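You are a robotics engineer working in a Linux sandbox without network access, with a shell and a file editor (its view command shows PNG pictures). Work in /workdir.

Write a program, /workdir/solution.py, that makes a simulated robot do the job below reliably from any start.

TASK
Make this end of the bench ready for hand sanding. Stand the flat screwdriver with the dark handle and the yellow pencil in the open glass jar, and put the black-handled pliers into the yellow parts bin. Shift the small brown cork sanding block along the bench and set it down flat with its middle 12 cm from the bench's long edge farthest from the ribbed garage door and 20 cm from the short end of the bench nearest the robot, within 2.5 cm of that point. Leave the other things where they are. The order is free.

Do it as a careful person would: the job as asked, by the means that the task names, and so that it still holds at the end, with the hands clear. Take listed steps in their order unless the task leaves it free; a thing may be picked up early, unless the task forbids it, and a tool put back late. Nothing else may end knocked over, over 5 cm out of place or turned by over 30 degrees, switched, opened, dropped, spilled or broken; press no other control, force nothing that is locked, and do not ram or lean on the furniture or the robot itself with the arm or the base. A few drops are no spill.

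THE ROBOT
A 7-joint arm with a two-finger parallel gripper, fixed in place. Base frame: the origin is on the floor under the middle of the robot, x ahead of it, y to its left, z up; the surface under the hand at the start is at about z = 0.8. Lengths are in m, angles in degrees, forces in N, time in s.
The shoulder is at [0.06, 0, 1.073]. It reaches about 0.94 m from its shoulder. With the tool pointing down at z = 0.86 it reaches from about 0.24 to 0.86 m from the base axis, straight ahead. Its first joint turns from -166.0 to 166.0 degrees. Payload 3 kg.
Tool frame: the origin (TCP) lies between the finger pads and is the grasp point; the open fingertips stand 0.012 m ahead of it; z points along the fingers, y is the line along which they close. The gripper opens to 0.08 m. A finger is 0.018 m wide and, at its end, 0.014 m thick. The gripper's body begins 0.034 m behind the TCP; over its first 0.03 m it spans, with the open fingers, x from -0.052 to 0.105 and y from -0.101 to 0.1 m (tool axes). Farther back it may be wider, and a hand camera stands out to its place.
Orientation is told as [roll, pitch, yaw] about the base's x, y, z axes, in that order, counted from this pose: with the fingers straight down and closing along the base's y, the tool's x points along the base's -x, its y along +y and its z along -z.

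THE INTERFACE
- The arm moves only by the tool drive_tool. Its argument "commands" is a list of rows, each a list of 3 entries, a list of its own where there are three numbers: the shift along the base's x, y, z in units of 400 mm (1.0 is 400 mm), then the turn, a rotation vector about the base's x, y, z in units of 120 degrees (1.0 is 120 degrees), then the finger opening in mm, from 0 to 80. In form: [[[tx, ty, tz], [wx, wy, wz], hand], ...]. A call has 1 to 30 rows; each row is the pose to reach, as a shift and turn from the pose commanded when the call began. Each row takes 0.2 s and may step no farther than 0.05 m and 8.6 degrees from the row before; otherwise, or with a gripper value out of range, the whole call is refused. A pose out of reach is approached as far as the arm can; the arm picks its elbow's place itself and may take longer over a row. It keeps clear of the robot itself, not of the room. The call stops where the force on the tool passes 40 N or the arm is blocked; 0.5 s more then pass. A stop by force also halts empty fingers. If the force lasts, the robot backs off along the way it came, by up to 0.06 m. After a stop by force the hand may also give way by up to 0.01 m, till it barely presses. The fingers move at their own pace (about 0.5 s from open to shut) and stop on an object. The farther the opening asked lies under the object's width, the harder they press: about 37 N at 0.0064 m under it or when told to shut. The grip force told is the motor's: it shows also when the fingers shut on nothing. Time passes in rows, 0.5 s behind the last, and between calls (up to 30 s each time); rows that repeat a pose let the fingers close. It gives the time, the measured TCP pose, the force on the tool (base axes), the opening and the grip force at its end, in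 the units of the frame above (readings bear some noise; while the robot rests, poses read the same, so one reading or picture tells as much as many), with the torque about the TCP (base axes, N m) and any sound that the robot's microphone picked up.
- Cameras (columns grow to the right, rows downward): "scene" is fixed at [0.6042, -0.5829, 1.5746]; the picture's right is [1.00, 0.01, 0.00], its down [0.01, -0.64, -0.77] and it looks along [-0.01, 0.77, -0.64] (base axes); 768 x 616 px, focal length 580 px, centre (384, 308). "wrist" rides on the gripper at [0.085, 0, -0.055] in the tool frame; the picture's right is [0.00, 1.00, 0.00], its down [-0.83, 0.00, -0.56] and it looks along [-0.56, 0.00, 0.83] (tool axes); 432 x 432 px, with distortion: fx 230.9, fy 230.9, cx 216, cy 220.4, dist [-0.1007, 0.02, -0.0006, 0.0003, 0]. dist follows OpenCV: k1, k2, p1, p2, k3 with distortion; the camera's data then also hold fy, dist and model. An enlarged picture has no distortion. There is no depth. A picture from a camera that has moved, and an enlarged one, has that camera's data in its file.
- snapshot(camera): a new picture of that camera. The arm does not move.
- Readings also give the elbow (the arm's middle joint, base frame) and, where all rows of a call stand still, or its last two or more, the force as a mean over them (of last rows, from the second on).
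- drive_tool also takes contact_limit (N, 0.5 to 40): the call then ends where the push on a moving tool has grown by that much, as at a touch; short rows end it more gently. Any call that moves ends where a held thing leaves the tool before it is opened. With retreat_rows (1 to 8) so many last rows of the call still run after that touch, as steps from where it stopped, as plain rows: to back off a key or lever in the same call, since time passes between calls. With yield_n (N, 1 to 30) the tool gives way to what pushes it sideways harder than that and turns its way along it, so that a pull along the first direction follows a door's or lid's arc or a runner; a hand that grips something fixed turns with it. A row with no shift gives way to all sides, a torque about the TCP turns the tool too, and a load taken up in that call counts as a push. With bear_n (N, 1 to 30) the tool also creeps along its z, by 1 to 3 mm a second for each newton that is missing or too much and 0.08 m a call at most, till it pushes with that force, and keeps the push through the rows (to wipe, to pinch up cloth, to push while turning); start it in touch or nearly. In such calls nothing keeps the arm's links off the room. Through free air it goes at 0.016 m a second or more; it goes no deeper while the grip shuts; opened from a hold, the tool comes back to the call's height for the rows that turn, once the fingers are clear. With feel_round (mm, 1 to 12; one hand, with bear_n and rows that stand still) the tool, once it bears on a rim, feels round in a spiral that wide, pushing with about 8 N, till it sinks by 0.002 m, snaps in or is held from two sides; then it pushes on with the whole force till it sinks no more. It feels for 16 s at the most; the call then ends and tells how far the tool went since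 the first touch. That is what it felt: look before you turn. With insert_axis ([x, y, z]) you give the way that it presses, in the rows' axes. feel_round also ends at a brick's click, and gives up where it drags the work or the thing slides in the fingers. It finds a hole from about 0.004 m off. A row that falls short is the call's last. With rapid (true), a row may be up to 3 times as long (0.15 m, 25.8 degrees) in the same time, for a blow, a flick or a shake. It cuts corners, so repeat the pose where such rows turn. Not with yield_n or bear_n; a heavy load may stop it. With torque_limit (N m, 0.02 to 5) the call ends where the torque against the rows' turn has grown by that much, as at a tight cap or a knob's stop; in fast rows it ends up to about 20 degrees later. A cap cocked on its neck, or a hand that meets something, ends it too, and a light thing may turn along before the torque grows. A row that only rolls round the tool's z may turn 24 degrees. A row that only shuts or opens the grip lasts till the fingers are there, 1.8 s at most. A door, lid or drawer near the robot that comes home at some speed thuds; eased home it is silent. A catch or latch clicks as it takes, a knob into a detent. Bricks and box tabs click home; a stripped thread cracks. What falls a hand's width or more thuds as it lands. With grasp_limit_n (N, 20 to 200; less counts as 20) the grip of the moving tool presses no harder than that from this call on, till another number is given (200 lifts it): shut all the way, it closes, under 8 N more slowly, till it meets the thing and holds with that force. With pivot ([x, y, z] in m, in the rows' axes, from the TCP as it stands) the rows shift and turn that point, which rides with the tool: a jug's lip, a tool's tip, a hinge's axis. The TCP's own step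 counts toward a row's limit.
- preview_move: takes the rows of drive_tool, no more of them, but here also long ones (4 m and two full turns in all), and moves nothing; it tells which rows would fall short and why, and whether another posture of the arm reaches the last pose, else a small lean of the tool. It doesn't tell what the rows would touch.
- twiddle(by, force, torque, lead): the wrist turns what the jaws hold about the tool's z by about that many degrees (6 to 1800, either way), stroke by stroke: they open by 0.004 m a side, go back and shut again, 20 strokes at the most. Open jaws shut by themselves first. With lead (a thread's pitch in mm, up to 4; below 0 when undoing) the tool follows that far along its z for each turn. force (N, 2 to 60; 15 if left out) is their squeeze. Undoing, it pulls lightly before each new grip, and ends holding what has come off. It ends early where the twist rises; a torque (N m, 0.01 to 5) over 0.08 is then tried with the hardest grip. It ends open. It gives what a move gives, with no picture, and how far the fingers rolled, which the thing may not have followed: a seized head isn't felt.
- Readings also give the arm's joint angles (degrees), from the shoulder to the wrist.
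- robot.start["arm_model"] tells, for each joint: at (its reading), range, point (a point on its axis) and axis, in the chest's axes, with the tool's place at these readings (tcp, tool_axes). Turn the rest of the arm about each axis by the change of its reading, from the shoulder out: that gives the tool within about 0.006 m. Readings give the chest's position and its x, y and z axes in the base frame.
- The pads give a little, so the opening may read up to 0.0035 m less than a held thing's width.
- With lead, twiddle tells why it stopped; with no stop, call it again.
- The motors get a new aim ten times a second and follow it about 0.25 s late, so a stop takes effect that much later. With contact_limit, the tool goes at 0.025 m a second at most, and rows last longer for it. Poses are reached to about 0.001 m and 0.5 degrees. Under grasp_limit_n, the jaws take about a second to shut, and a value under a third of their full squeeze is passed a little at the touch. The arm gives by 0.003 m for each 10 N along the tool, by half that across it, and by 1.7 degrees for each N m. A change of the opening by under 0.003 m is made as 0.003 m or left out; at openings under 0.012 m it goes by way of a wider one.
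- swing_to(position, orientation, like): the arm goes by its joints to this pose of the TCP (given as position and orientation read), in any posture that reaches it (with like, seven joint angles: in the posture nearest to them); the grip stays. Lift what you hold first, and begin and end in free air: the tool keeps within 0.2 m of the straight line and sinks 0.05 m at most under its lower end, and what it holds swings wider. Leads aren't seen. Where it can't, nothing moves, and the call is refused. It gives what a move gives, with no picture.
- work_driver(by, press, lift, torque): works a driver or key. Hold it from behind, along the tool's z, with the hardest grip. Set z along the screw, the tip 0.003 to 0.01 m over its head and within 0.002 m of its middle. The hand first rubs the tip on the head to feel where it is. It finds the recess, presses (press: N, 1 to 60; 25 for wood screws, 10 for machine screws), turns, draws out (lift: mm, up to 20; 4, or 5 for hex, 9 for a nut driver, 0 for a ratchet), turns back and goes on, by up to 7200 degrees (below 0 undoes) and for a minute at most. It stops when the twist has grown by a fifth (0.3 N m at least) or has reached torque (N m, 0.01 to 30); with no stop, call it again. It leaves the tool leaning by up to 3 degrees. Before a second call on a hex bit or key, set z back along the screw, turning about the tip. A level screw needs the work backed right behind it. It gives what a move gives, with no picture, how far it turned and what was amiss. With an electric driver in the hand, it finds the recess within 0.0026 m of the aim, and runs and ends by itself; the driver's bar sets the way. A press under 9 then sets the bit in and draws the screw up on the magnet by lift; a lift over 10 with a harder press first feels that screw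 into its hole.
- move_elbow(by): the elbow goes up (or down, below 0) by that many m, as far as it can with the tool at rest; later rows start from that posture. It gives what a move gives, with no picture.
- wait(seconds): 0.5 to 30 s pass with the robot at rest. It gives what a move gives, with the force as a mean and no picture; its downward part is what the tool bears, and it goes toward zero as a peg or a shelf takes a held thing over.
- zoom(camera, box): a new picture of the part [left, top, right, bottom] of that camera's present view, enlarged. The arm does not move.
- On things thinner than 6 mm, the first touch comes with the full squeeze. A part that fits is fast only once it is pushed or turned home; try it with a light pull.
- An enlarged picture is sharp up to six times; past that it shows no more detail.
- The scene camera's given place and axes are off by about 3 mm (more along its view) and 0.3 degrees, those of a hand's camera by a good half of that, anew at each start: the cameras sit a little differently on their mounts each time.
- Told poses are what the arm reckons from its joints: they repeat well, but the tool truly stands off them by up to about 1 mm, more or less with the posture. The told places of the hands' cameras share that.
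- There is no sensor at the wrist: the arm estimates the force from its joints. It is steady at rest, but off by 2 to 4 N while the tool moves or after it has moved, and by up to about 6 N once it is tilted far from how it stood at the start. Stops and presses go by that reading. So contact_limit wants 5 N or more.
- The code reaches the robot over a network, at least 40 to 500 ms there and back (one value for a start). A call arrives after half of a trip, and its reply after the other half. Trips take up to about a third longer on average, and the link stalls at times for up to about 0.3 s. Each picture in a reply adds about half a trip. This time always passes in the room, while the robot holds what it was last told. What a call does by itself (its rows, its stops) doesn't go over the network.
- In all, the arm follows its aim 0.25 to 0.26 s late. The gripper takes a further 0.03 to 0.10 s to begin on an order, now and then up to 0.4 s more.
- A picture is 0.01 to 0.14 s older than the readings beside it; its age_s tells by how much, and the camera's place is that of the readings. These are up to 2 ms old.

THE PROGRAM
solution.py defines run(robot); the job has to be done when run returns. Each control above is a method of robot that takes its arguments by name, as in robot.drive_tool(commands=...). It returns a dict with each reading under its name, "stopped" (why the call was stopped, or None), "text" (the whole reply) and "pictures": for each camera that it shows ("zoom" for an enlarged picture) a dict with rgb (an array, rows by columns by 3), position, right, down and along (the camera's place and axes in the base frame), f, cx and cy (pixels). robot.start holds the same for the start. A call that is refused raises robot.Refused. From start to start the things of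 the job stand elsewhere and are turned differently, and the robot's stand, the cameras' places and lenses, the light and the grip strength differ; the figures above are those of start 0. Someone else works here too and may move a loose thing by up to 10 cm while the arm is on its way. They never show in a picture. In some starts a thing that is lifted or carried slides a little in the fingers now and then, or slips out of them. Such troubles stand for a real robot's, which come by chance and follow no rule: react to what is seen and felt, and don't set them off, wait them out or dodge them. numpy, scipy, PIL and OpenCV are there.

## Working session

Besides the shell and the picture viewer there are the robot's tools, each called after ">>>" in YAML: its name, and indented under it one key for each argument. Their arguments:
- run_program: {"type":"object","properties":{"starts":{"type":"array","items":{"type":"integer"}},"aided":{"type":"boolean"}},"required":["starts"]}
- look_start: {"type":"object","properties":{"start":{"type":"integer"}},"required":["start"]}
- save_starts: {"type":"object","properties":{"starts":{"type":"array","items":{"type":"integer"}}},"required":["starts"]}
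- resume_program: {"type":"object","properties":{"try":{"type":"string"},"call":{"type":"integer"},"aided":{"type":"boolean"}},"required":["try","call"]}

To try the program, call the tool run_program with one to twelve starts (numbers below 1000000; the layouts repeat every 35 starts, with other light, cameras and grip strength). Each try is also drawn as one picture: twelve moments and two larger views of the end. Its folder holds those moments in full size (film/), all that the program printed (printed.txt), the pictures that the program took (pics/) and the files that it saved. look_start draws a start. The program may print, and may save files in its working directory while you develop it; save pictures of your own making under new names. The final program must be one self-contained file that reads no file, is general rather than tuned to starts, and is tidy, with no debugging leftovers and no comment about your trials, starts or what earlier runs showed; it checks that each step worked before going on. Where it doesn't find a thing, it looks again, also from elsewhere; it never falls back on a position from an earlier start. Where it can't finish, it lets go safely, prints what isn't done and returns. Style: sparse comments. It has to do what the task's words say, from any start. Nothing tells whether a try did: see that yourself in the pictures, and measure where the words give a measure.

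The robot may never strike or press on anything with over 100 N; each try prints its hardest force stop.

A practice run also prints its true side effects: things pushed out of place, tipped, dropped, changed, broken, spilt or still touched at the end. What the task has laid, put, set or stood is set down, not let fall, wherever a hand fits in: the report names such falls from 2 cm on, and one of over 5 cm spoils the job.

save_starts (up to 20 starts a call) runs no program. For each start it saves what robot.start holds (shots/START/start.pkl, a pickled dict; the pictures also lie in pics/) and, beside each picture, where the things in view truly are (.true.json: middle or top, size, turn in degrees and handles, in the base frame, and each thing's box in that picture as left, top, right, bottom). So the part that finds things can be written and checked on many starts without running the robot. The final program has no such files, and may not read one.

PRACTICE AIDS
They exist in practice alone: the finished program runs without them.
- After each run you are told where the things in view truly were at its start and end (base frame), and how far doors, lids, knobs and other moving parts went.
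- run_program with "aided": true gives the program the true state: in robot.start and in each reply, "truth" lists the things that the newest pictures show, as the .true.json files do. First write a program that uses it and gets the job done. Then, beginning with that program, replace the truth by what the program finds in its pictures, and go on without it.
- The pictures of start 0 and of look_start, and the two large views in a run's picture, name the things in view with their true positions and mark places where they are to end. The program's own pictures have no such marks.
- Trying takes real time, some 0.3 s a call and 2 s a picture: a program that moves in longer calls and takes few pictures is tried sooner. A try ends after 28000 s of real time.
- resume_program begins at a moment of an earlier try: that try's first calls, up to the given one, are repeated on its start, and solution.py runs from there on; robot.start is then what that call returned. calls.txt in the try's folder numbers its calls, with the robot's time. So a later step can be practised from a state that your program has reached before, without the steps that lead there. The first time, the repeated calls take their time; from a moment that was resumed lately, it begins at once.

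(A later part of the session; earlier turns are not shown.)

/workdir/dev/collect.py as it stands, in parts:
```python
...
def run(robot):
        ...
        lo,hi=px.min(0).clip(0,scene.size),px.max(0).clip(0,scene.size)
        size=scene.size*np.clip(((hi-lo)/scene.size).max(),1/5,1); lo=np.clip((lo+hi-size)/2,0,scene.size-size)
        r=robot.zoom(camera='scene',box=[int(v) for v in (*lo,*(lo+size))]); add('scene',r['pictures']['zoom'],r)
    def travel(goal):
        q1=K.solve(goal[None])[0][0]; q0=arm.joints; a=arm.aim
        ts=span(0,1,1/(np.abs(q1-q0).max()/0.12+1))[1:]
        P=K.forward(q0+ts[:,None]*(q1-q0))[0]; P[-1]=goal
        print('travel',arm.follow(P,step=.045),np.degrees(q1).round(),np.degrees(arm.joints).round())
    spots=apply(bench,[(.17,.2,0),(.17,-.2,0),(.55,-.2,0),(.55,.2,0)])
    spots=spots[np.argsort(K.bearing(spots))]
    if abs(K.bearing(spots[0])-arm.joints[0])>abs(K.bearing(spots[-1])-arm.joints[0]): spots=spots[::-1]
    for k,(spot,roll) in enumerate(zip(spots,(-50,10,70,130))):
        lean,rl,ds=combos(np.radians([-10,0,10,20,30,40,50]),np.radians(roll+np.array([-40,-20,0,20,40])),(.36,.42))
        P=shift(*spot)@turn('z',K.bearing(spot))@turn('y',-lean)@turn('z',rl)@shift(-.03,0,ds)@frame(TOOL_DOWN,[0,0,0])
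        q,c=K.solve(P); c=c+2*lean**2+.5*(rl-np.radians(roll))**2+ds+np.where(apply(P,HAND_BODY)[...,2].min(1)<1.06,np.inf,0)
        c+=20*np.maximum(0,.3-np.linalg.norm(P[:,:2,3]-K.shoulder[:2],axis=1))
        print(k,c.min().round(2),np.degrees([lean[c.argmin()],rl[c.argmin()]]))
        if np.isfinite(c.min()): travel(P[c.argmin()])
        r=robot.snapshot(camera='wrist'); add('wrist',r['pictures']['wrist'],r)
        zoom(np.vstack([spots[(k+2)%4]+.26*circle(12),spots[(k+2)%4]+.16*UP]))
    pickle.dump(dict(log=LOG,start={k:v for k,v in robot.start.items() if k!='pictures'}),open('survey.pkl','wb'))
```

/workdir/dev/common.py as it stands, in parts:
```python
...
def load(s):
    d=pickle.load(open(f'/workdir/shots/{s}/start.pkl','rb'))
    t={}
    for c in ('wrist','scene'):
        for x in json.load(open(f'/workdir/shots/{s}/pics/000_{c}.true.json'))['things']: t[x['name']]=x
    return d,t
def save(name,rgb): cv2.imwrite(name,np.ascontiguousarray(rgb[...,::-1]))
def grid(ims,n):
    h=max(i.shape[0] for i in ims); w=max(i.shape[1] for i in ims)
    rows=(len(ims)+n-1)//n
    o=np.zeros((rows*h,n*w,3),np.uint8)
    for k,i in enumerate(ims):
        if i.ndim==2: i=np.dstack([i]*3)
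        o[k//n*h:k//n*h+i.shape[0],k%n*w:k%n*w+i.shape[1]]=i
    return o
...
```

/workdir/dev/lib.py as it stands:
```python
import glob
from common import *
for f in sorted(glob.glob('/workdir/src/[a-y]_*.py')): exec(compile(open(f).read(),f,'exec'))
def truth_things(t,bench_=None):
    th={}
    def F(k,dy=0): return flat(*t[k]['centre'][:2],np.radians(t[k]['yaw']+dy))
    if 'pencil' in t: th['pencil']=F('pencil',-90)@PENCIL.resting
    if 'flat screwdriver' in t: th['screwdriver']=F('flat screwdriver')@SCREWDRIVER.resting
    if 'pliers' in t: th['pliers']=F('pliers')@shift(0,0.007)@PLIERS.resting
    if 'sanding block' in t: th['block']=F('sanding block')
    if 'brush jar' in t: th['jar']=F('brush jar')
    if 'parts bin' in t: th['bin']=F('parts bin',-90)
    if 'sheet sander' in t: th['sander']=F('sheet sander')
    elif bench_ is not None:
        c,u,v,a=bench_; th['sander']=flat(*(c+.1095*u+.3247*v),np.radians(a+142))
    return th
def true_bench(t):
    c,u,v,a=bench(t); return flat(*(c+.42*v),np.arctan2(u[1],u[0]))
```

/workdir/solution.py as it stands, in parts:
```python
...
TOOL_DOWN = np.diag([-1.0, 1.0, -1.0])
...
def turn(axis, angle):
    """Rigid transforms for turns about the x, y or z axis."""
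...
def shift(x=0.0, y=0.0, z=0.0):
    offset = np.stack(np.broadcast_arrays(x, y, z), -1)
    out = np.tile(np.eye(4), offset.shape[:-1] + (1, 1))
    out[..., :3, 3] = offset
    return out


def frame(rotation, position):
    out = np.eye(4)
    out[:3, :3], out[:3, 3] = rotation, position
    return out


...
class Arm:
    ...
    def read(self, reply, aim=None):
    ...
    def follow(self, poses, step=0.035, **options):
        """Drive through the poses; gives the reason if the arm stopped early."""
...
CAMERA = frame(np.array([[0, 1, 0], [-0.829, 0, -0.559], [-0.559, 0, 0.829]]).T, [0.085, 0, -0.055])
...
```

>>> run_program:
  starts: [0,1,2,3]
  aided: true

```text
start 0: the program ran to its end; ended at 19 s after 12 calls; force stops 0; side effects: none; picture: runs/008_start0/film.png
truly, at the start (base frame, m): flat screwdriver middle [0.527, 0.058, 0.813], turned -78.0 degrees; brush jar middle [0.701, 0.351, 0.879], turned 168.0 degrees; pencil middle [0.587, 0.175, 0.804], turned -32.0 degrees; pliers middle [0.721, -0.15, 0.808], turned 140.0 degrees; parts bin middle [0.892, 0.305, 0.862], turned -51.0 degrees; sanding block middle [0.402, 0.214, 0.815], turned -45.0 degrees; bench top top [0.092, 0.856, 0.8], turned -45.0 degrees; long mitred rail middle [0.387, 0.409, 0.819], turned 43.0 degrees
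truly, at the end (base frame, m): flat screwdriver middle [0.527, 0.058, 0.813], turned -78.0 degrees; brush jar middle [0.701, 0.351, 0.879], turned 168.0 degrees; pencil middle [0.587, 0.175, 0.804], turned -32.0 degrees; pliers middle [0.721, -0.15, 0.808], turned 140.0 degrees; parts bin middle [0.892, 0.305, 0.862], turned -51.0 degrees; sanding block middle [0.402, 0.214, 0.815], turned -45.0 degrees; bench top top [0.092, 0.856, 0.8], turned -45.0 degrees; sheet sander switch middle [0.809, 0.013, 0.969], slid to 0.0 (shut 0.0, open 0.01); sheet sander middle [0.81, 0.004, 0.883], turned 97.0 degrees; rear paper clamp middle [0.794, -0.059, 0.819], turned to -0.0 degrees (shut 0.0, open 70.0); front paper clamp middle [0.772, 0.121, 0.819], turned to -0.0 degrees (shut 0.0, open 70.0)
truly, parts that move: sheet sander switch slides from 0 (shut) to 10 (open) mm: 0 at the start, 0 to 0 on the way, 0 at the end; front paper clamp turns from 0 (shut) to 70 (open) degrees: -0 at the start, -0 to -0 on the way, -0 at the end; rear paper clamp turns from 0 (shut) to 70 (open) degrees: -0 at the start, -0 to -0 on the way, -0 at the end
0 0.42 [ 10. -50.]
travel None [41. 32. -0. 64. -0. 74. 52.] [41. 32. -0. 64. -0. 74. 52.]
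1 0.36 [ 0. 10.]
travel None [ 33. -28.   0. 133.  -0.  74. -11.] [ 37. -28.  -4. 134.  -2.  74.  -9.]
2 0.66 [20. 50.]
travel None [ 14.  40.   0.  58.   1.  63. -52.] [ 19.  40.  -9.  58.   7.  63. -55.]
3 0.36 [  0. 130.]
travel None [  -5.   17.   -0.   82.   -0.   80. -132.] [   1.   17.   -7.   82.    2.   80. -133.]

start 1: the program ran to its end; ended at 15 s after 12 calls; force stops 0; side effects: none; picture: runs/008_start1/film.png
truly, at the start (base frame, m): flat screwdriver middle [0.431, 0.464, 0.813], turned -33.0 degrees; brush jar middle [0.292, 0.645, 0.879], turned 103.0 degrees; pencil middle [0.391, 0.589, 0.804], turned 13.0 degrees; pliers middle [0.693, 0.365, 0.808], turned 159.0 degrees; parts bin middle [0.382, 0.846, 0.862], turned -83.0 degrees; sanding block middle [0.256, 0.486, 0.815], turned 0.0 degrees; bench top top [-0.44, 0.72, 0.8], turned 0.0 degrees
truly, at the end (base frame, m): flat screwdriver middle [0.431, 0.464, 0.813], turned -33.0 degrees; brush jar middle [0.292, 0.645, 0.879], turned 103.0 degrees; pencil middle [0.391, 0.589, 0.804], turned 13.0 degrees; pliers middle [0.693, 0.365, 0.808], turned 159.0 degrees; parts bin middle [0.382, 0.846, 0.862], turned -83.0 degrees; sanding block middle [0.256, 0.486, 0.815], turned 0.0 degrees; sheet sander switch middle [0.663, 0.631, 0.969], slid to 0.0 (shut 0.0, open 0.01); sheet sander middle [0.67, 0.625, 0.883], turned 142.0 degrees; rear paper clamp middle [0.703, 0.57, 0.819], turned to -0.0 degrees (shut 0.0, open 70.0); front paper clamp middle [0.56, 0.681, 0.819], turned to -0.0 degrees (shut 0.0, open 70.0)
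truly, parts that move: sheet sander switch slides from 0 (shut) to 10 (open) mm: 0 at the start, 0 to 0 on the way, 0 at the end; front paper clamp turns from 0 (shut) to 70 (open) degrees: -0 at the start, -0 to -0 on the way, -0 at the end; rear paper clamp turns from 0 (shut) to 70 (open) degrees: -0 at the start, -0 to -0 on the way, -0 at the end
0 0.6 [ 20. -50.]
travel None [81. 35. -0. 65. -1. 60. 52.] [76. 35.  8. 65. -6. 60. 54.]
1 0.36 [ 0. 10.]
travel None [ 71.  -8.  -0. 114.   0.  73. -11.] [ 61.  -8.  10. 114.   2.  74. -12.]
2 1.14 [30. 50.]
travel None [ 57.  43.   0.  53.   1.  54. -52.] [ 55.  43.   5.  53.  -3.  54. -51.]
3 0.42 [ 10. 130.]
travel None [  41.   23.    0.   77.    0.   70. -132.] [  31.   23.   13.   77.   -5.   70. -129.]

start 2: the program ran to its end; ended at 21 s after 12 calls; force stops 0; side effects: none; picture: runs/008_start2/film.png
truly, at the start (base frame, m): flat screwdriver middle [0.279, 0.376, 0.813], turned -78.0 degrees; brush jar middle [0.27, 0.666, 0.879], turned -69.0 degrees; pencil middle [0.339, 0.494, 0.804], turned -32.0 degrees; pliers middle [0.449, 0.143, 0.808], turned 166.0 degrees; parts bin middle [0.617, 0.606, 0.862], turned -145.0 degrees; sanding block middle [0.095, 0.44, 0.815], turned -45.0 degrees; sheet sander switch middle [0.561, 0.331, 0.969], slid to 0.0 (shut 0.0, open 0.01); sheet sander middle [0.562, 0.322, 0.883], turned 97.0 degrees; rear paper clamp middle [0.546, 0.259, 0.819], turned to -0.0 degrees (shut 0.0, open 70.0)
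truly, at the end (base frame, m): flat screwdriver middle [0.279, 0.376, 0.813], turned -78.0 degrees; brush jar middle [0.27, 0.666, 0.879], turned -69.0 degrees; pencil middle [0.339, 0.494, 0.804], turned -32.0 degrees; pliers middle [0.449, 0.143, 0.808], turned 166.0 degrees; parts bin middle [0.617, 0.606, 0.862], turned -145.0 degrees; sanding block middle [0.095, 0.44, 0.815], turned -45.0 degrees; long mitred rail middle [0.14, 0.727, 0.819], turned 43.0 degrees
truly, parts that move: sheet sander switch slides from 0 (shut) to 10 (open) mm: 0 at the start, 0 to 0 on the way, 0 at the end; rear paper clamp turns from 0 (shut) to 70 (open) degrees: -0 at the start, -0 to -0 on the way, -0 at the end; front paper clamp turns from 0 (shut) to 70 (open) degrees: -0 at the start, -0 to -0 on the way, -0 at the end
0 0.36 [  0. -50.]
travel None [ 39. -17.  -0. 124.   0.  73.  53.] [ 30. -17.   7. 124.   2.  73.  51.]
1 0.6 [20. 10.]
travel None [ 39.  20.   0.  89.   0.  51. -11.] [32. 21.  9. 89. -4. 51. -8.]
2 0.6 [20. 70.]
travel None [ 62.  35.   0.  64.   1.  60. -72.] [ 46.  38.  25.  64. -17.  62. -65.]
3 0.36 [  0. 130.]
travel None [  75.    4.   -0.  100.   -0.   76. -132.] [  35.    5.   42.  101.   -4.   76. -130.]

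start 3: the program ran to its end; ended at 17 s after 12 calls; force stops 0; side effects: none; picture: runs/008_start3/film.png
truly, at the start (base frame, m): flat screwdriver middle [0.562, -0.048, 0.813], turned -78.0 degrees; brush jar middle [0.629, 0.296, 0.879], turned 36.0 degrees; pencil middle [0.622, 0.069, 0.804], turned -32.0 degrees; pliers middle [0.627, -0.229, 0.808], turned -149.0 degrees; parts bin middle [0.902, 0.196, 0.862], turned -153.0 degrees; sanding block middle [0.364, -0.005, 0.815], turned -45.0 degrees; long mitred rail middle [0.423, 0.303, 0.819], turned 43.0 degrees
truly, at the end (base frame, m): flat screwdriver middle [0.562, -0.048, 0.813], turned -78.0 degrees; brush jar middle [0.629, 0.296, 0.879], turned 36.0 degrees; pencil middle [0.622, 0.069, 0.804], turned -32.0 degrees; pliers middle [0.627, -0.229, 0.808], turned -149.0 degrees; parts bin middle [0.902, 0.196, 0.862], turned -153.0 degrees; sanding block middle [0.364, -0.005, 0.815], turned -45.0 degrees; bench top top [0.127, 0.75, 0.8], turned -45.0 degrees; sheet sander switch middle [0.844, -0.093, 0.969], slid to 0.0 (shut 0.0, open 0.01); sheet sander middle [0.845, -0.102, 0.883], turned 97.0 degrees; rear paper clamp middle [0.829, -0.165, 0.819], turned to -0.0 degrees (shut 0.0, open 70.0); front paper clamp middle [0.807, 0.015, 0.819], turned to -0.0 degrees (shut 0.0, open 70.0)
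truly, parts that move: sheet sander switch slides from 0 (shut) to 10 (open) mm: 0 at the start, 0 to 0 on the way, 0 at the end; front paper clamp turns from 0 (shut) to 70 (open) degrees: -0 at the start, -0 to -0 on the way, -0 at the end; rear paper clamp turns from 0 (shut) to 70 (open) degrees: -0 at the start, -0 to -0 on the way, -0 at the end
0 0.42 [ 10. -50.]
travel None [33. 24. -0. 76. -0. 70. 52.] [30. 25.  3. 76. -2. 70. 53.]
1 0.36 [ 0. 10.]
travel None [ 17. -29.   0. 135.  -0.  75. -11.] [ 24. -30.  -6. 135.  -3.  75.  -8.]
2 0.91 [30. 70.]
travel None [  6.  27.   0.  87.   2.  37. -73.] [ 15.  27. -10.  86.   9.  37. -77.]
3 0.36 [  0. 130.]
travel None [ -14.   31.   -0.   61.   -0.   88. -132.] [  -7.   32.  -10.   60.    5.   88. -134.]
```

```bash
cd /workdir/dev && cat > t_x.py <<'EOF'
from lib import *
import sys
L=pickle.load(open(sys.argv[1]+'/survey.pkl','rb'))['log']
w=[l['pic']['rgb'] for l in L[2:] if l['cam']=='wrist']; z=[cv2.resize(l['pic']['rgb'],(432,346),interpolation=cv2.INTER_AREA) for l in L[2:] if l['cam']=='scene']
save('a.png',grid(w+z,4)); print([round(l['pic']['f']) for l in L])
EOF
python t_x.py ../runs/008_start1; ls -la ../runs/008_start1
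```

```text
[814, 231, 231, 2186, 231, 1802, 231, 2376, 231, 2257]
total 10736
drwxr-xr-x  4 agent agent    4096 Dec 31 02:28 .
drwxr-xr-x 11 agent agent    4096 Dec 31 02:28 ..
-rw-r--r--  1 agent agent     205 Jan  1  1970 calls.txt
drwxr-xr-x  2 agent agent    4096 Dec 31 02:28 film
-rw-r--r--  1 agent agent 1007728 Jan  1  1970 film.png
drwxr-xr-x  2 agent agent    4096 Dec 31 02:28 pics
-rw-r--r--  1 agent agent     415 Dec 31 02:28 printed.txt
-rw-r--r--  1 agent agent   34603 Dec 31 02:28 solution.py
-rw-r--r--  1 agent agent 9916770 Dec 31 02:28 survey.pkl
```

View /workdir/dev/a.png

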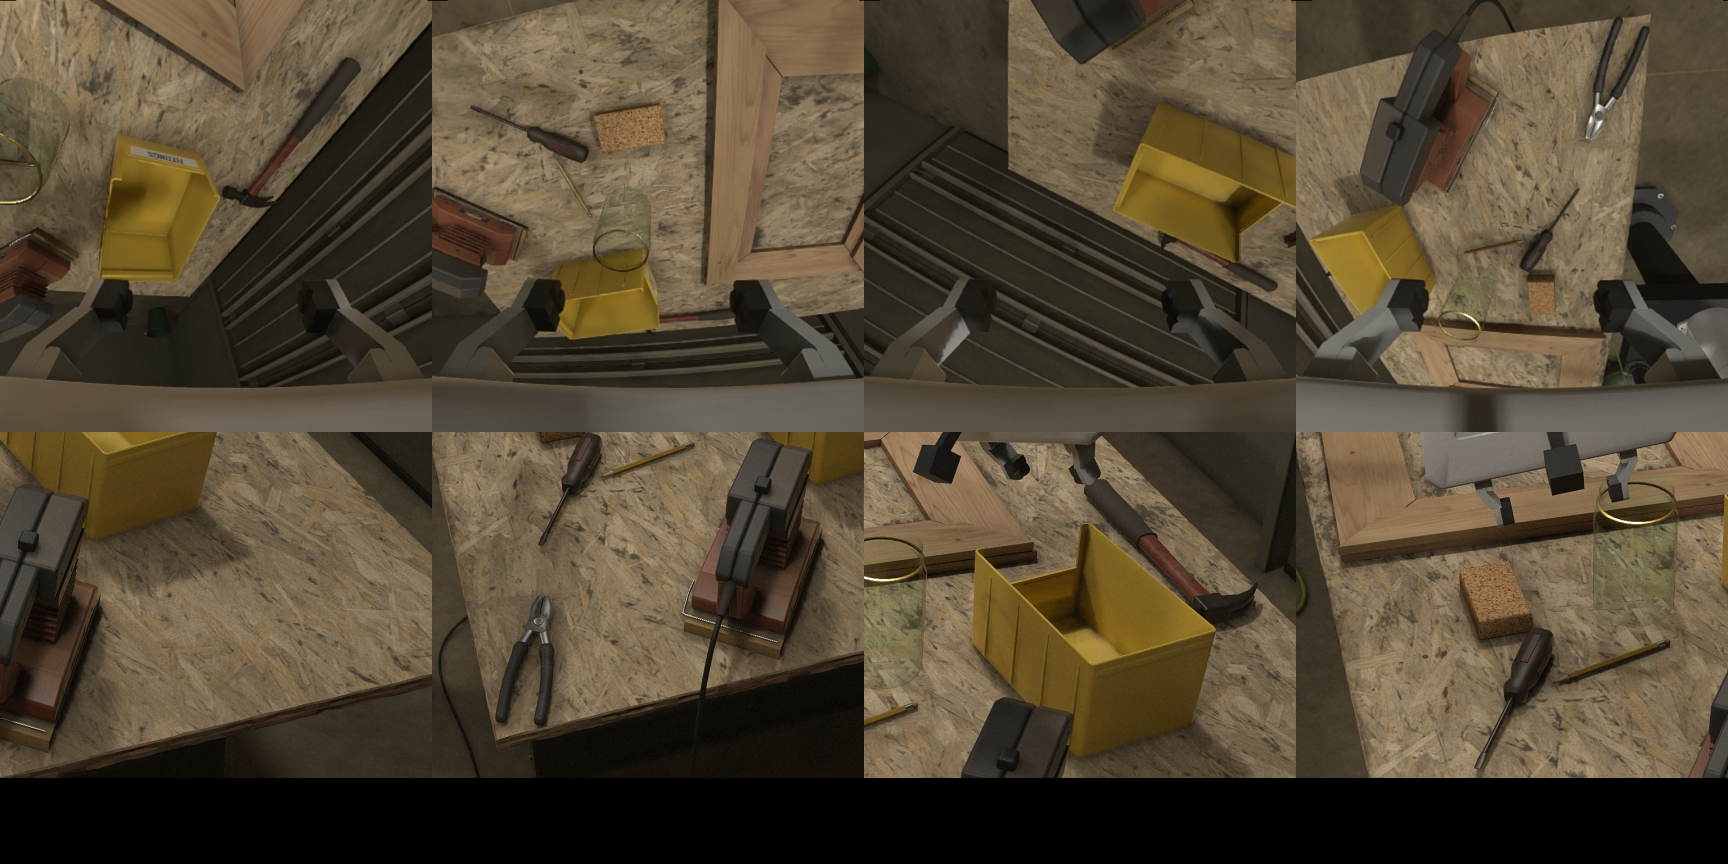

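```bash
cd /workdir && python - <<'EOF'
s=open('dev/collect.py').read()
s=s.replace("[(.17,.2,0),(.17,-.2,0),(.55,-.2,0),(.55,.2,0)]","[(.17,.2,0),(.17,-.17,0),(.5,-.17,0),(.5,.2,0)]")
s=s.replace("np.radians([-10,0,10,20,30,40,50])","np.radians([-20,-10,0,10,20,30,40,50])").replace("(.36,.42))","(.42,.48))")
s=s.replace("@shift(-.03,0,ds)@frame(TOOL_DOWN,[0,0,0])","@shift(0,0,ds)@turn('y',np.radians(15))@frame(TOOL_DOWN,[0,0,0])@shift(*-CAMERA[:3,3])")
s=s.replace("c+2*lean**2+.5*(rl-np.radians(roll))**2+ds+","c+3*lean**2+.5*(rl-np.radians(roll))**2+")
s=s.replace("print('travel',arm.follow(P,step=.045),np.degrees(q1).round(),np.degrees(arm.joints).round())","r=arm.follow(P,step=.045); r and print(r)")
s=s.replace("        print(k,c.min().round(2),np.degrees([lean[c.argmin()],rl[c.argmin()]]))\n","")
open('dev/collect.py','w').write(s)
EOF
cat src/[a-y]_*.py dev/collect.py > solution.py
```

```text
(no output)
```

>>> run_program:
  starts: [4,6,9,12,15,17,20,23,27,29,31,33]
  aided: true

```text
start 4: the program ran to its end; ended at 18 s after 12 calls; force stops 0; side effects: none; picture: runs/009_start4/film.png
truly, at the start (base frame, m): flat screwdriver middle [0.164, 0.569, 0.813], turned -123.0 degrees; brush jar middle [0.472, 0.743, 0.879], turned -22.0 degrees; pencil middle [0.289, 0.609, 0.804], turned -77.0 degrees; pliers middle [0.062, 0.285, 0.808], turned -103.0 degrees; parts bin middle [0.68, 0.424, 0.862], turned 174.0 degrees; sanding block middle [0.36, 0.731, 0.815], turned -90.0 degrees; sheet sander switch middle [0.331, 0.337, 0.969], slid to 0.0 (shut 0.0, open 0.01); sheet sander middle [0.325, 0.33, 0.883], turned 52.0 degrees; rear paper clamp middle [0.27, 0.297, 0.819], turned to -0.0 degrees (shut 0.0, open 70.0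)
truly, at the end (base frame, m): flat screwdriver middle [0.164, 0.569, 0.813], turned -123.0 degrees; brush jar middle [0.472, 0.743, 0.879], turned -22.0 degrees; pencil middle [0.289, 0.609, 0.804], turned -77.0 degrees; pliers middle [0.062, 0.285, 0.808], turned -103.0 degrees; parts bin middle [0.68, 0.424, 0.862], turned 174.0 degrees; sanding block middle [0.36, 0.731, 0.815], turned -90.0 degrees
truly, parts that move: sheet sander switch slides from 0 (shut) to 10 (open) mm: 0 at the start, 0 to 0 on the way, 0 at the end; rear paper clamp turns from 0 (shut) to 70 (open) degrees: -0 at the start, -0 to -0 on the way, -0 at the end; front paper clamp turns from 0 (shut) to 70 (open) degrees: -0 at the start, -0 to -0 on the way, -0 at the end

start 6: the program ran to its end; ended at 13 s after 12 calls; force stops 0; side effects: none; picture: runs/009_start6/film.png
truly, at the start (base frame, m): flat screwdriver middle [0.164, 0.669, 0.813], turned -123.0 degrees; brush jar middle [0.434, 0.836, 0.879], turned -20.0 degrees; pencil middle [0.289, 0.709, 0.804], turned -77.0 degrees; pliers middle [0.154, 0.428, 0.808], turned 83.0 degrees; parts bin middle [0.674, 0.634, 0.862], turned -56.0 degrees; sanding block middle [0.026, 0.685, 0.815], turned -90.0 degrees; sheet sander switch middle [0.331, 0.437, 0.969], slid to 0.0 (shut 0.0, open 0.01); sheet sander middle [0.325, 0.43, 0.883], turned 52.0 degrees; rear paper clamp middle [0.27, 0.397, 0.819], turned to -0.0 degrees (shut 0.0, open 70.0)
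truly, at the end (base frame, m): flat screwdriver middle [0.164, 0.669, 0.813], turned -123.0 degrees; brush jar middle [0.434, 0.836, 0.879], turned -20.0 degrees; pencil middle [0.289, 0.709, 0.804], turned -77.0 degrees; pliers middle [0.154, 0.428, 0.808], turned 83.0 degrees; parts bin middle [0.674, 0.634, 0.862], turned -56.0 degrees; sanding block middle [0.026, 0.685, 0.815], turned -90.0 degrees; sheet sander switch middle [0.331, 0.437, 0.969], slid to 0.0 (shut 0.0, open 0.01); sheet sander middle [0.325, 0.43, 0.883], turned 52.0 degrees; front paper clamp middle [0.381, 0.54, 0.819], turned to -0.0 degrees (shut 0.0, open 70.0)
truly, parts that move: sheet sander switch slides from 0 (shut) to 10 (open) mm: 0 at the start, 0 to 0 on the way, 0 at the end; rear paper clamp turns from 0 (shut) to 70 (open) degrees: -0 at the start, -0 to -0 on the way, -0 at the end; front paper clamp turns from 0 (shut) to 70 (open) degrees: -0 at the start, -0 to -0 on the way, -0 at the end

start 9: the program ran to its end; ended at 22 s after 12 calls; force stops 0; side effects: none; picture: runs/009_start9/film.png
truly, at the start (base frame, m): flat screwdriver middle [0.331, 0.464, 0.813], turned -33.0 degrees; brush jar middle [0.124, 0.753, 0.879], turned 84.0 degrees; pencil middle [0.291, 0.589, 0.804], turned 13.0 degrees; pliers middle [0.478, 0.332, 0.808], turned -2.0 degrees; parts bin middle [0.359, 0.871, 0.862], turned 78.0 degrees; sanding block middle [0.101, 0.385, 0.815], turned 0.0 degrees
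truly, at the end (base frame, m): flat screwdriver middle [0.331, 0.464, 0.813], turned -33.0 degrees; brush jar middle [0.124, 0.753, 0.879], turned 84.0 degrees; pencil middle [0.291, 0.589, 0.804], turned 13.0 degrees; pliers middle [0.478, 0.332, 0.808], turned -2.0 degrees; parts bin middle [0.359, 0.871, 0.862], turned 78.0 degrees; sanding block middle [0.101, 0.385, 0.815], turned 0.0 degrees; bench top top [-0.54, 0.72, 0.8], turned 0.0 degrees; long mitred rail middle [-0.015, 0.613, 0.819], turned 88.0 degrees
truly, parts that move: sheet sander switch slides from 0 (shut) to 10 (open) mm: 0 at the start, 0 to 0 on the way, 0 at the end; rear paper clamp turns from 0 (shut) to 70 (open) degrees: -0 at the start, -0 to -0 on the way, -0 at the end; front paper clamp turns from 0 (shut) to 70 (open) degrees: -0 at the start, -0 to -0 on the way, -0 at the end

start 12: the program ran to its end; ended at 23 s after 12 calls; force stops 0; side effects: none; picture: runs/009_start12/film.png
truly, at the start (base frame, m): flat screwdriver middle [0.619, -0.114, 0.813], turned 147.0 degrees; brush jar middle [0.819, -0.418, 0.879], turned -29.0 degrees; pencil middle [0.659, -0.239, 0.804], turned -167.0 degrees; pliers middle [0.421, -0.017, 0.808], turned 95.0 degrees; parts bin middle [0.557, -0.668, 0.862], turned 85.0 degrees; sanding block middle [0.799, -0.178, 0.815], turned -180.0 degrees; bench top top [1.49, -0.37, 0.8], turned -180.0 degrees; sheet sander switch middle [0.387, -0.281, 0.969], slid to 0.0 (shut 0.0, open 0.01); sheet sander middle [0.38, -0.275, 0.883], turned -38.0 degrees
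truly, at the end (base frame, m): flat screwdriver middle [0.619, -0.114, 0.813], turned 147.0 degrees; brush jar middle [0.819, -0.418, 0.879], turned -29.0 degrees; pencil middle [0.659, -0.239, 0.804], turned -167.0 degrees; pliers middle [0.421, -0.017, 0.808], turned 95.0 degrees; parts bin middle [0.557, -0.668, 0.862], turned 85.0 degrees; sanding block middle [0.799, -0.178, 0.815], turned -180.0 degrees
truly, parts that move: sheet sander switch slides from 0 (shut) to 10 (open) mm: 0 at the start, 0 to 0 on the way, 0 at the end; front paper clamp turns from 0 (shut) to 70 (open) degrees: -0 at the start, -0 to -0 on the way, -0 at the end; rear paper clamp turns from 0 (shut) to 70 (open) degrees: -0 at the start, -0 to -0 on the way, -0 at the end

start 15: the program ran to its end; ended at 19 s after 12 calls; force stops 0; side effects: none; picture: runs/009_start15/film.png
truly, at the start (base frame, m): flat screwdriver middle [0.414, 0.319, 0.813], turned -123.0 degrees; brush jar middle [0.755, 0.48, 0.879], turned -118.0 degrees; pencil middle [0.539, 0.359, 0.804], turned -77.0 degrees; pliers middle [0.373, 0.038, 0.808], turned 120.0 degrees; parts bin middle [0.872, 0.199, 0.862], turned -29.0 degrees; sanding block middle [0.327, 0.518, 0.815], turned -90.0 degrees; sheet sander switch middle [0.581, 0.087, 0.969], slid to 0.0 (shut 0.0, open 0.01); rear paper clamp middle [0.52, 0.047, 0.819], turned to -0.0 degrees (shut 0.0, open 70.0); sheet sander middle [0.575, 0.08, 0.883], turned 52.0 degrees
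truly, at the end (base frame, m): flat screwdriver middle [0.414, 0.319, 0.813], turned -123.0 degrees; brush jar middle [0.755, 0.48, 0.879], turned -118.0 degrees; pencil middle [0.539, 0.359, 0.804], turned -77.0 degrees; pliers middle [0.373, 0.038, 0.808], turned 120.0 degrees; parts bin middle [0.872, 0.199, 0.862], turned -29.0 degrees; sanding block middle [0.327, 0.518, 0.815], turned -90.0 degrees
truly, parts that move: sheet sander switch slides from 0 (shut) to 10 (open) mm: 0 at the start, 0 to 0 on the way, 0 at the end; rear paper clamp turns from 0 (shut) to 70 (open) degrees: -0 at the start, -0 to -0 on the way, -0 at the end; front paper clamp turns from 0 (shut) to 70 (open) degrees: -0 at the start, -0 to -0 on the way, -0 at the end

start 17: the program ran to its end; ended at 20 s after 12 calls; force stops 0; side effects: none; picture: runs/009_start17/film.png
truly, at the start (base frame, m): flat screwdriver middle [0.214, 0.519, 0.813], turned -123.0 degrees; brush jar middle [0.489, 0.666, 0.879], turned -100.0 degrees; pencil middle [0.339, 0.559, 0.804], turned -77.0 degrees; pliers middle [0.139, 0.315, 0.808], turned 42.0 degrees; parts bin middle [0.738, 0.434, 0.862], turned -45.0 degrees; sanding block middle [0.275, 0.739, 0.815], turned -90.0 degrees; sheet sander switch middle [0.381, 0.287, 0.969], slid to 0.0 (shut 0.0, open 0.01); sheet sander middle [0.375, 0.28, 0.883], turned 52.0 degrees
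truly, at the end (base frame, m): flat screwdriver middle [0.214, 0.519, 0.813], turned -123.0 degrees; brush jar middle [0.489, 0.666, 0.879], turned -100.0 degrees; pencil middle [0.339, 0.559, 0.804], turned -77.0 degrees; pliers middle [0.139, 0.315, 0.808], turned 42.0 degrees; parts bin middle [0.738, 0.434, 0.862], turned -45.0 degrees; sanding block middle [0.275, 0.739, 0.815], turned -90.0 degrees
truly, parts that move: sheet sander switch slides from 0 (shut) to 10 (open) mm: 0 at the start, 0 to 0 on the way, 0 at the end; front paper clamp turns from 0 (shut) to 70 (open) degrees: -0 at the start, -0 to -0 on the way, -0 at the end; rear paper clamp turns from 0 (shut) to 70 (open) degrees: -0 at the start, -0 to -0 on the way, -0 at the end

start 20: the program ran to its end; ended at 18 s after 12 calls; force stops 0; side effects: none; picture: runs/009_start20/film.png
truly, at the start (base frame, m): flat screwdriver middle [0.381, 0.414, 0.813], turned -33.0 degrees; brush jar middle [0.163, 0.586, 0.879], turned 98.0 degrees; pencil middle [0.341, 0.539, 0.804], turned 13.0 degrees; pliers middle [0.653, 0.29, 0.808], turned 171.0 degrees; parts bin middle [0.37, 0.78, 0.862], turned 0.0 degrees; sanding block middle [0.182, 0.403, 0.815], turned 0.0 degrees; long mitred rail middle [0.035, 0.563, 0.819], turned 88.0 degrees
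truly, at the end (base frame, m): flat screwdriver middle [0.381, 0.414, 0.813], turned -33.0 degrees; brush jar middle [0.163, 0.586, 0.879], turned 98.0 degrees; pencil middle [0.341, 0.539, 0.804], turned 13.0 degrees; pliers middle [0.653, 0.29, 0.808], turned 171.0 degrees; parts bin middle [0.37, 0.78, 0.862], turned 0.0 degrees; sanding block middle [0.182, 0.403, 0.815], turned 0.0 degrees; sheet sander switch middle [0.613, 0.581, 0.969], slid to 0.0 (shut 0.0, open 0.01); sheet sander middle [0.62, 0.575, 0.883], turned 142.0 degrees; front paper clamp middle [0.51, 0.631, 0.819], turned to -0.0 degrees (shut 0.0, open 70.0)
truly, parts that move: sheet sander switch slides from 0 (shut) to 10 (open) mm: 0 at the start, 0 to 0 on the way, 0 at the end; front paper clamp turns from 0 (shut) to 70 (open) degrees: -0 at the start, -0 to -0 on the way, -0 at the end

start 23: the program ran to its end; ended at 22 s after 12 calls; force stops 0; side effects: none; picture: runs/009_start23/film.png
truly, at the start (base frame, m): flat screwdriver middle [0.381, 0.414, 0.813], turned -33.0 degrees; brush jar middle [0.16, 0.569, 0.879], turned 7.0 degrees; pencil middle [0.341, 0.539, 0.804], turned 13.0 degrees; pliers middle [0.641, 0.322, 0.808], turned 147.0 degrees; parts bin middle [0.281, 0.758, 0.862], turned -68.0 degrees; sanding block middle [0.352, 0.296, 0.815], turned 0.0 degrees
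truly, at the end (base frame, m): flat screwdriver middle [0.381, 0.414, 0.813], turned -33.0 degrees; brush jar middle [0.16, 0.569, 0.879], turned 7.0 degrees; pencil middle [0.341, 0.539, 0.804], turned 13.0 degrees; pliers middle [0.641, 0.322, 0.808], turned 147.0 degrees; parts bin middle [0.281, 0.758, 0.862], turned -68.0 degrees; sanding block middle [0.352, 0.296, 0.815], turned 0.0 degrees; bench top top [-0.49, 0.67, 0.8], turned 0.0 degrees; long mitred rail middle [0.035, 0.563, 0.819], turned 88.0 degrees
truly, parts that move: sheet sander switch slides from 0 (shut) to 10 (open) mm: 0 at the start, 0 to 0 on the way, 0 at the end; rear paper clamp turns from 0 (shut) to 70 (open) degrees: -0 at the start, -0 to -0 on the way, -0 at the end; front paper clamp turns from 0 (shut) to 70 (open) degrees: -0 at the start, -0 to -0 on the way, -0 at the end

start 27: the program ran to its end; ended at 21 s after 12 calls; force stops 0; side effects: none; picture: runs/009_start27/film.png
truly, at the start (base frame, m): flat screwdriver middle [0.264, 0.569, 0.813], turned -123.0 degrees; brush jar middle [0.415, 0.79, 0.879], turned -156.0 degrees; pencil middle [0.389, 0.609, 0.804], turned -77.0 degrees; pliers middle [0.17, 0.293, 0.808], turned 23.0 degrees; parts bin middle [0.801, 0.5, 0.862], turned 113.0 degrees; sanding block middle [0.164, 0.762, 0.815], turned -90.0 degrees
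truly, at the end (base frame, m): flat screwdriver middle [0.264, 0.569, 0.813], turned -123.0 degrees; brush jar middle [0.415, 0.79, 0.879], turned -156.0 degrees; pencil middle [0.389, 0.609, 0.804], turned -77.0 degrees; pliers middle [0.17, 0.293, 0.808], turned 23.0 degrees; parts bin middle [0.801, 0.5, 0.862], turned 113.0 degrees; sanding block middle [0.164, 0.762, 0.815], turned -90.0 degrees
truly, parts that move: sheet sander switch slides from 0 (shut) to 10 (open) mm: 0 at the start, 0 to 0 on the way, 0 at the end; front paper clamp turns from 0 (shut) to 70 (open) degrees: -0 at the start, -0 to -0 on the way, -0 at the end

start 29: the program ran to its end; ended at 19 s after 12 calls; force stops 0; side effects: none; picture: runs/009_start29/film.png
truly, at the start (base frame, m): flat screwdriver middle [0.518, 0.428, 0.813], turned -168.0 degrees; brush jar middle [0.769, 0.45, 0.879], turned -101.0 degrees; pencil middle [0.635, 0.368, 0.804], turned -122.0 degrees; pliers middle [0.217, 0.327, 0.808], turned 42.0 degrees; parts bin middle [0.8, 0.035, 0.862], turned -59.0 degrees; sanding block middle [0.581, 0.639, 0.815], turned -135.0 degrees; sheet sander switch middle [0.473, 0.146, 0.969], slid to 0.0 (shut 0.0, open 0.01); sheet sander middle [0.464, 0.145, 0.883], turned 7.0 degrees; rear paper clamp middle [0.401, 0.161, 0.819], turned to -0.0 degrees (shut 0.0, open 70.0); front paper clamp middle [0.58, 0.183, 0.819], turned to -0.0 degrees (shut 0.0, open 70.0)
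truly, at the end (base frame, m): flat screwdriver middle [0.518, 0.428, 0.813], turned -168.0 degrees; brush jar middle [0.769, 0.45, 0.879], turned -101.0 degrees; pencil middle [0.635, 0.368, 0.804], turned -122.0 degrees; pliers middle [0.217, 0.327, 0.808], turned 42.0 degrees; parts bin middle [0.8, 0.035, 0.862], turned -59.0 degrees; sanding block middle [0.581, 0.639, 0.815], turned -135.0 degrees; sheet sander switch middle [0.473, 0.146, 0.969], slid to 0.0 (shut 0.0, open 0.01); sheet sander middle [0.464, 0.145, 0.883], turned 7.0 degrees; front paper clamp middle [0.58, 0.183, 0.819], turned to -0.0 degrees (shut 0.0, open 70.0)
truly, parts that move: sheet sander switch slides from 0 (shut) to 10 (open) mm: 0 at the start, 0 to 0 on the way, 0 at the end; rear paper clamp turns from 0 (shut) to 70 (open) degrees: -0 at the start, -0 to -0 on the way, -0 at the end; front paper clamp turns from 0 (shut) to 70 (open) degrees: -0 at the start, -0 to -0 on the way, -0 at the end

start 31: the program ran to its end; ended at 14 s after 12 calls; force stops 0; side effects: none; picture: runs/009_start31/film.png
truly, at the start (base frame, m): flat screwdriver middle [0.114, 0.619, 0.813], turned -123.0 degrees; brush jar middle [0.384, 0.802, 0.879], turned 41.0 degrees; pencil middle [0.239, 0.659, 0.804], turned -77.0 degrees; pliers middle [0.062, 0.381, 0.808], turned -105.0 degrees; parts bin middle [0.667, 0.503, 0.862], turned -20.0 degrees; sanding block middle [0.232, 0.821, 0.815], turned -90.0 degrees; sheet sander switch middle [0.281, 0.387, 0.969], slid to 0.0 (shut 0.0, open 0.01)
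truly, at the end (base frame, m): flat screwdriver middle [0.114, 0.619, 0.813], turned -123.0 degrees; brush jar middle [0.384, 0.802, 0.879], turned 41.0 degrees; pencil middle [0.239, 0.659, 0.804], turned -77.0 degrees; pliers middle [0.062, 0.381, 0.808], turned -105.0 degrees; parts bin middle [0.667, 0.503, 0.862], turned -20.0 degrees; sanding block middle [0.232, 0.821, 0.815], turned -90.0 degrees; sheet sander switch middle [0.281, 0.387, 0.969], slid to 0.0 (shut 0.0, open 0.01); sheet sander middle [0.275, 0.38, 0.883], turned 52.0 degrees; front paper clamp middle [0.331, 0.49, 0.819], turned to -0.0 degrees (shut 0.0, open 70.0)
truly, parts that move: sheet sander switch slides from 0 (shut) to 10 (open) mm: 0 at the start, 0 to 0 on the way, 0 at the end; front paper clamp turns from 0 (shut) to 70 (open) degrees: -0 at the start, -0 to -0 on the way, -0 at the end; rear paper clamp turns from 0 (shut) to 70 (open) degrees: -0 at the start, -0 to -0 on the way, -0 at the end

start 33: the program ran to its end; ended at 15 s after 12 calls; force stops 0; side effects: none; picture: runs/009_start33/film.png
truly, at the start (base frame, m): flat screwdriver middle [0.114, 0.619, 0.813], turned -123.0 degrees; brush jar middle [0.459, 0.831, 0.879], turned 51.0 degrees; pencil middle [0.239, 0.659, 0.804], turned -77.0 degrees; pliers middle [0.049, 0.333, 0.808], turned -63.0 degrees; parts bin middle [0.681, 0.508, 0.862], turned -58.0 degrees; sanding block middle [0.115, 0.836, 0.815], turned -90.0 degrees; sheet sander switch middle [0.281, 0.387, 0.969], slid to 0.0 (shut 0.0, open 0.01); sheet sander middle [0.275, 0.38, 0.883], turned 52.0 degrees
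truly, at the end (base frame, m): flat screwdriver middle [0.114, 0.619, 0.813], turned -123.0 degrees; brush jar middle [0.459, 0.831, 0.879], turned 51.0 degrees; pencil middle [0.239, 0.659, 0.804], turned -77.0 degrees; pliers middle [0.049, 0.333, 0.808], turned -63.0 degrees; parts bin middle [0.681, 0.508, 0.862], turned -58.0 degrees; sanding block middle [0.115, 0.836, 0.815], turned -90.0 degrees; sheet sander switch middle [0.281, 0.387, 0.969], slid to 0.0 (shut 0.0, open 0.01)
truly, parts that move: sheet sander switch slides from 0 (shut) to 10 (open) mm: 0 at the start, 0 to 0 on the way, 0 at the end; front paper clamp turns from 0 (shut) to 70 (open) degrees: -0 at the start, -0 to -0 on the way, -0 at the end; rear paper clamp turns from 0 (shut) to 70 (open) degrees: -0 at the start, -0 to -0 on the way, -0 at the end
```

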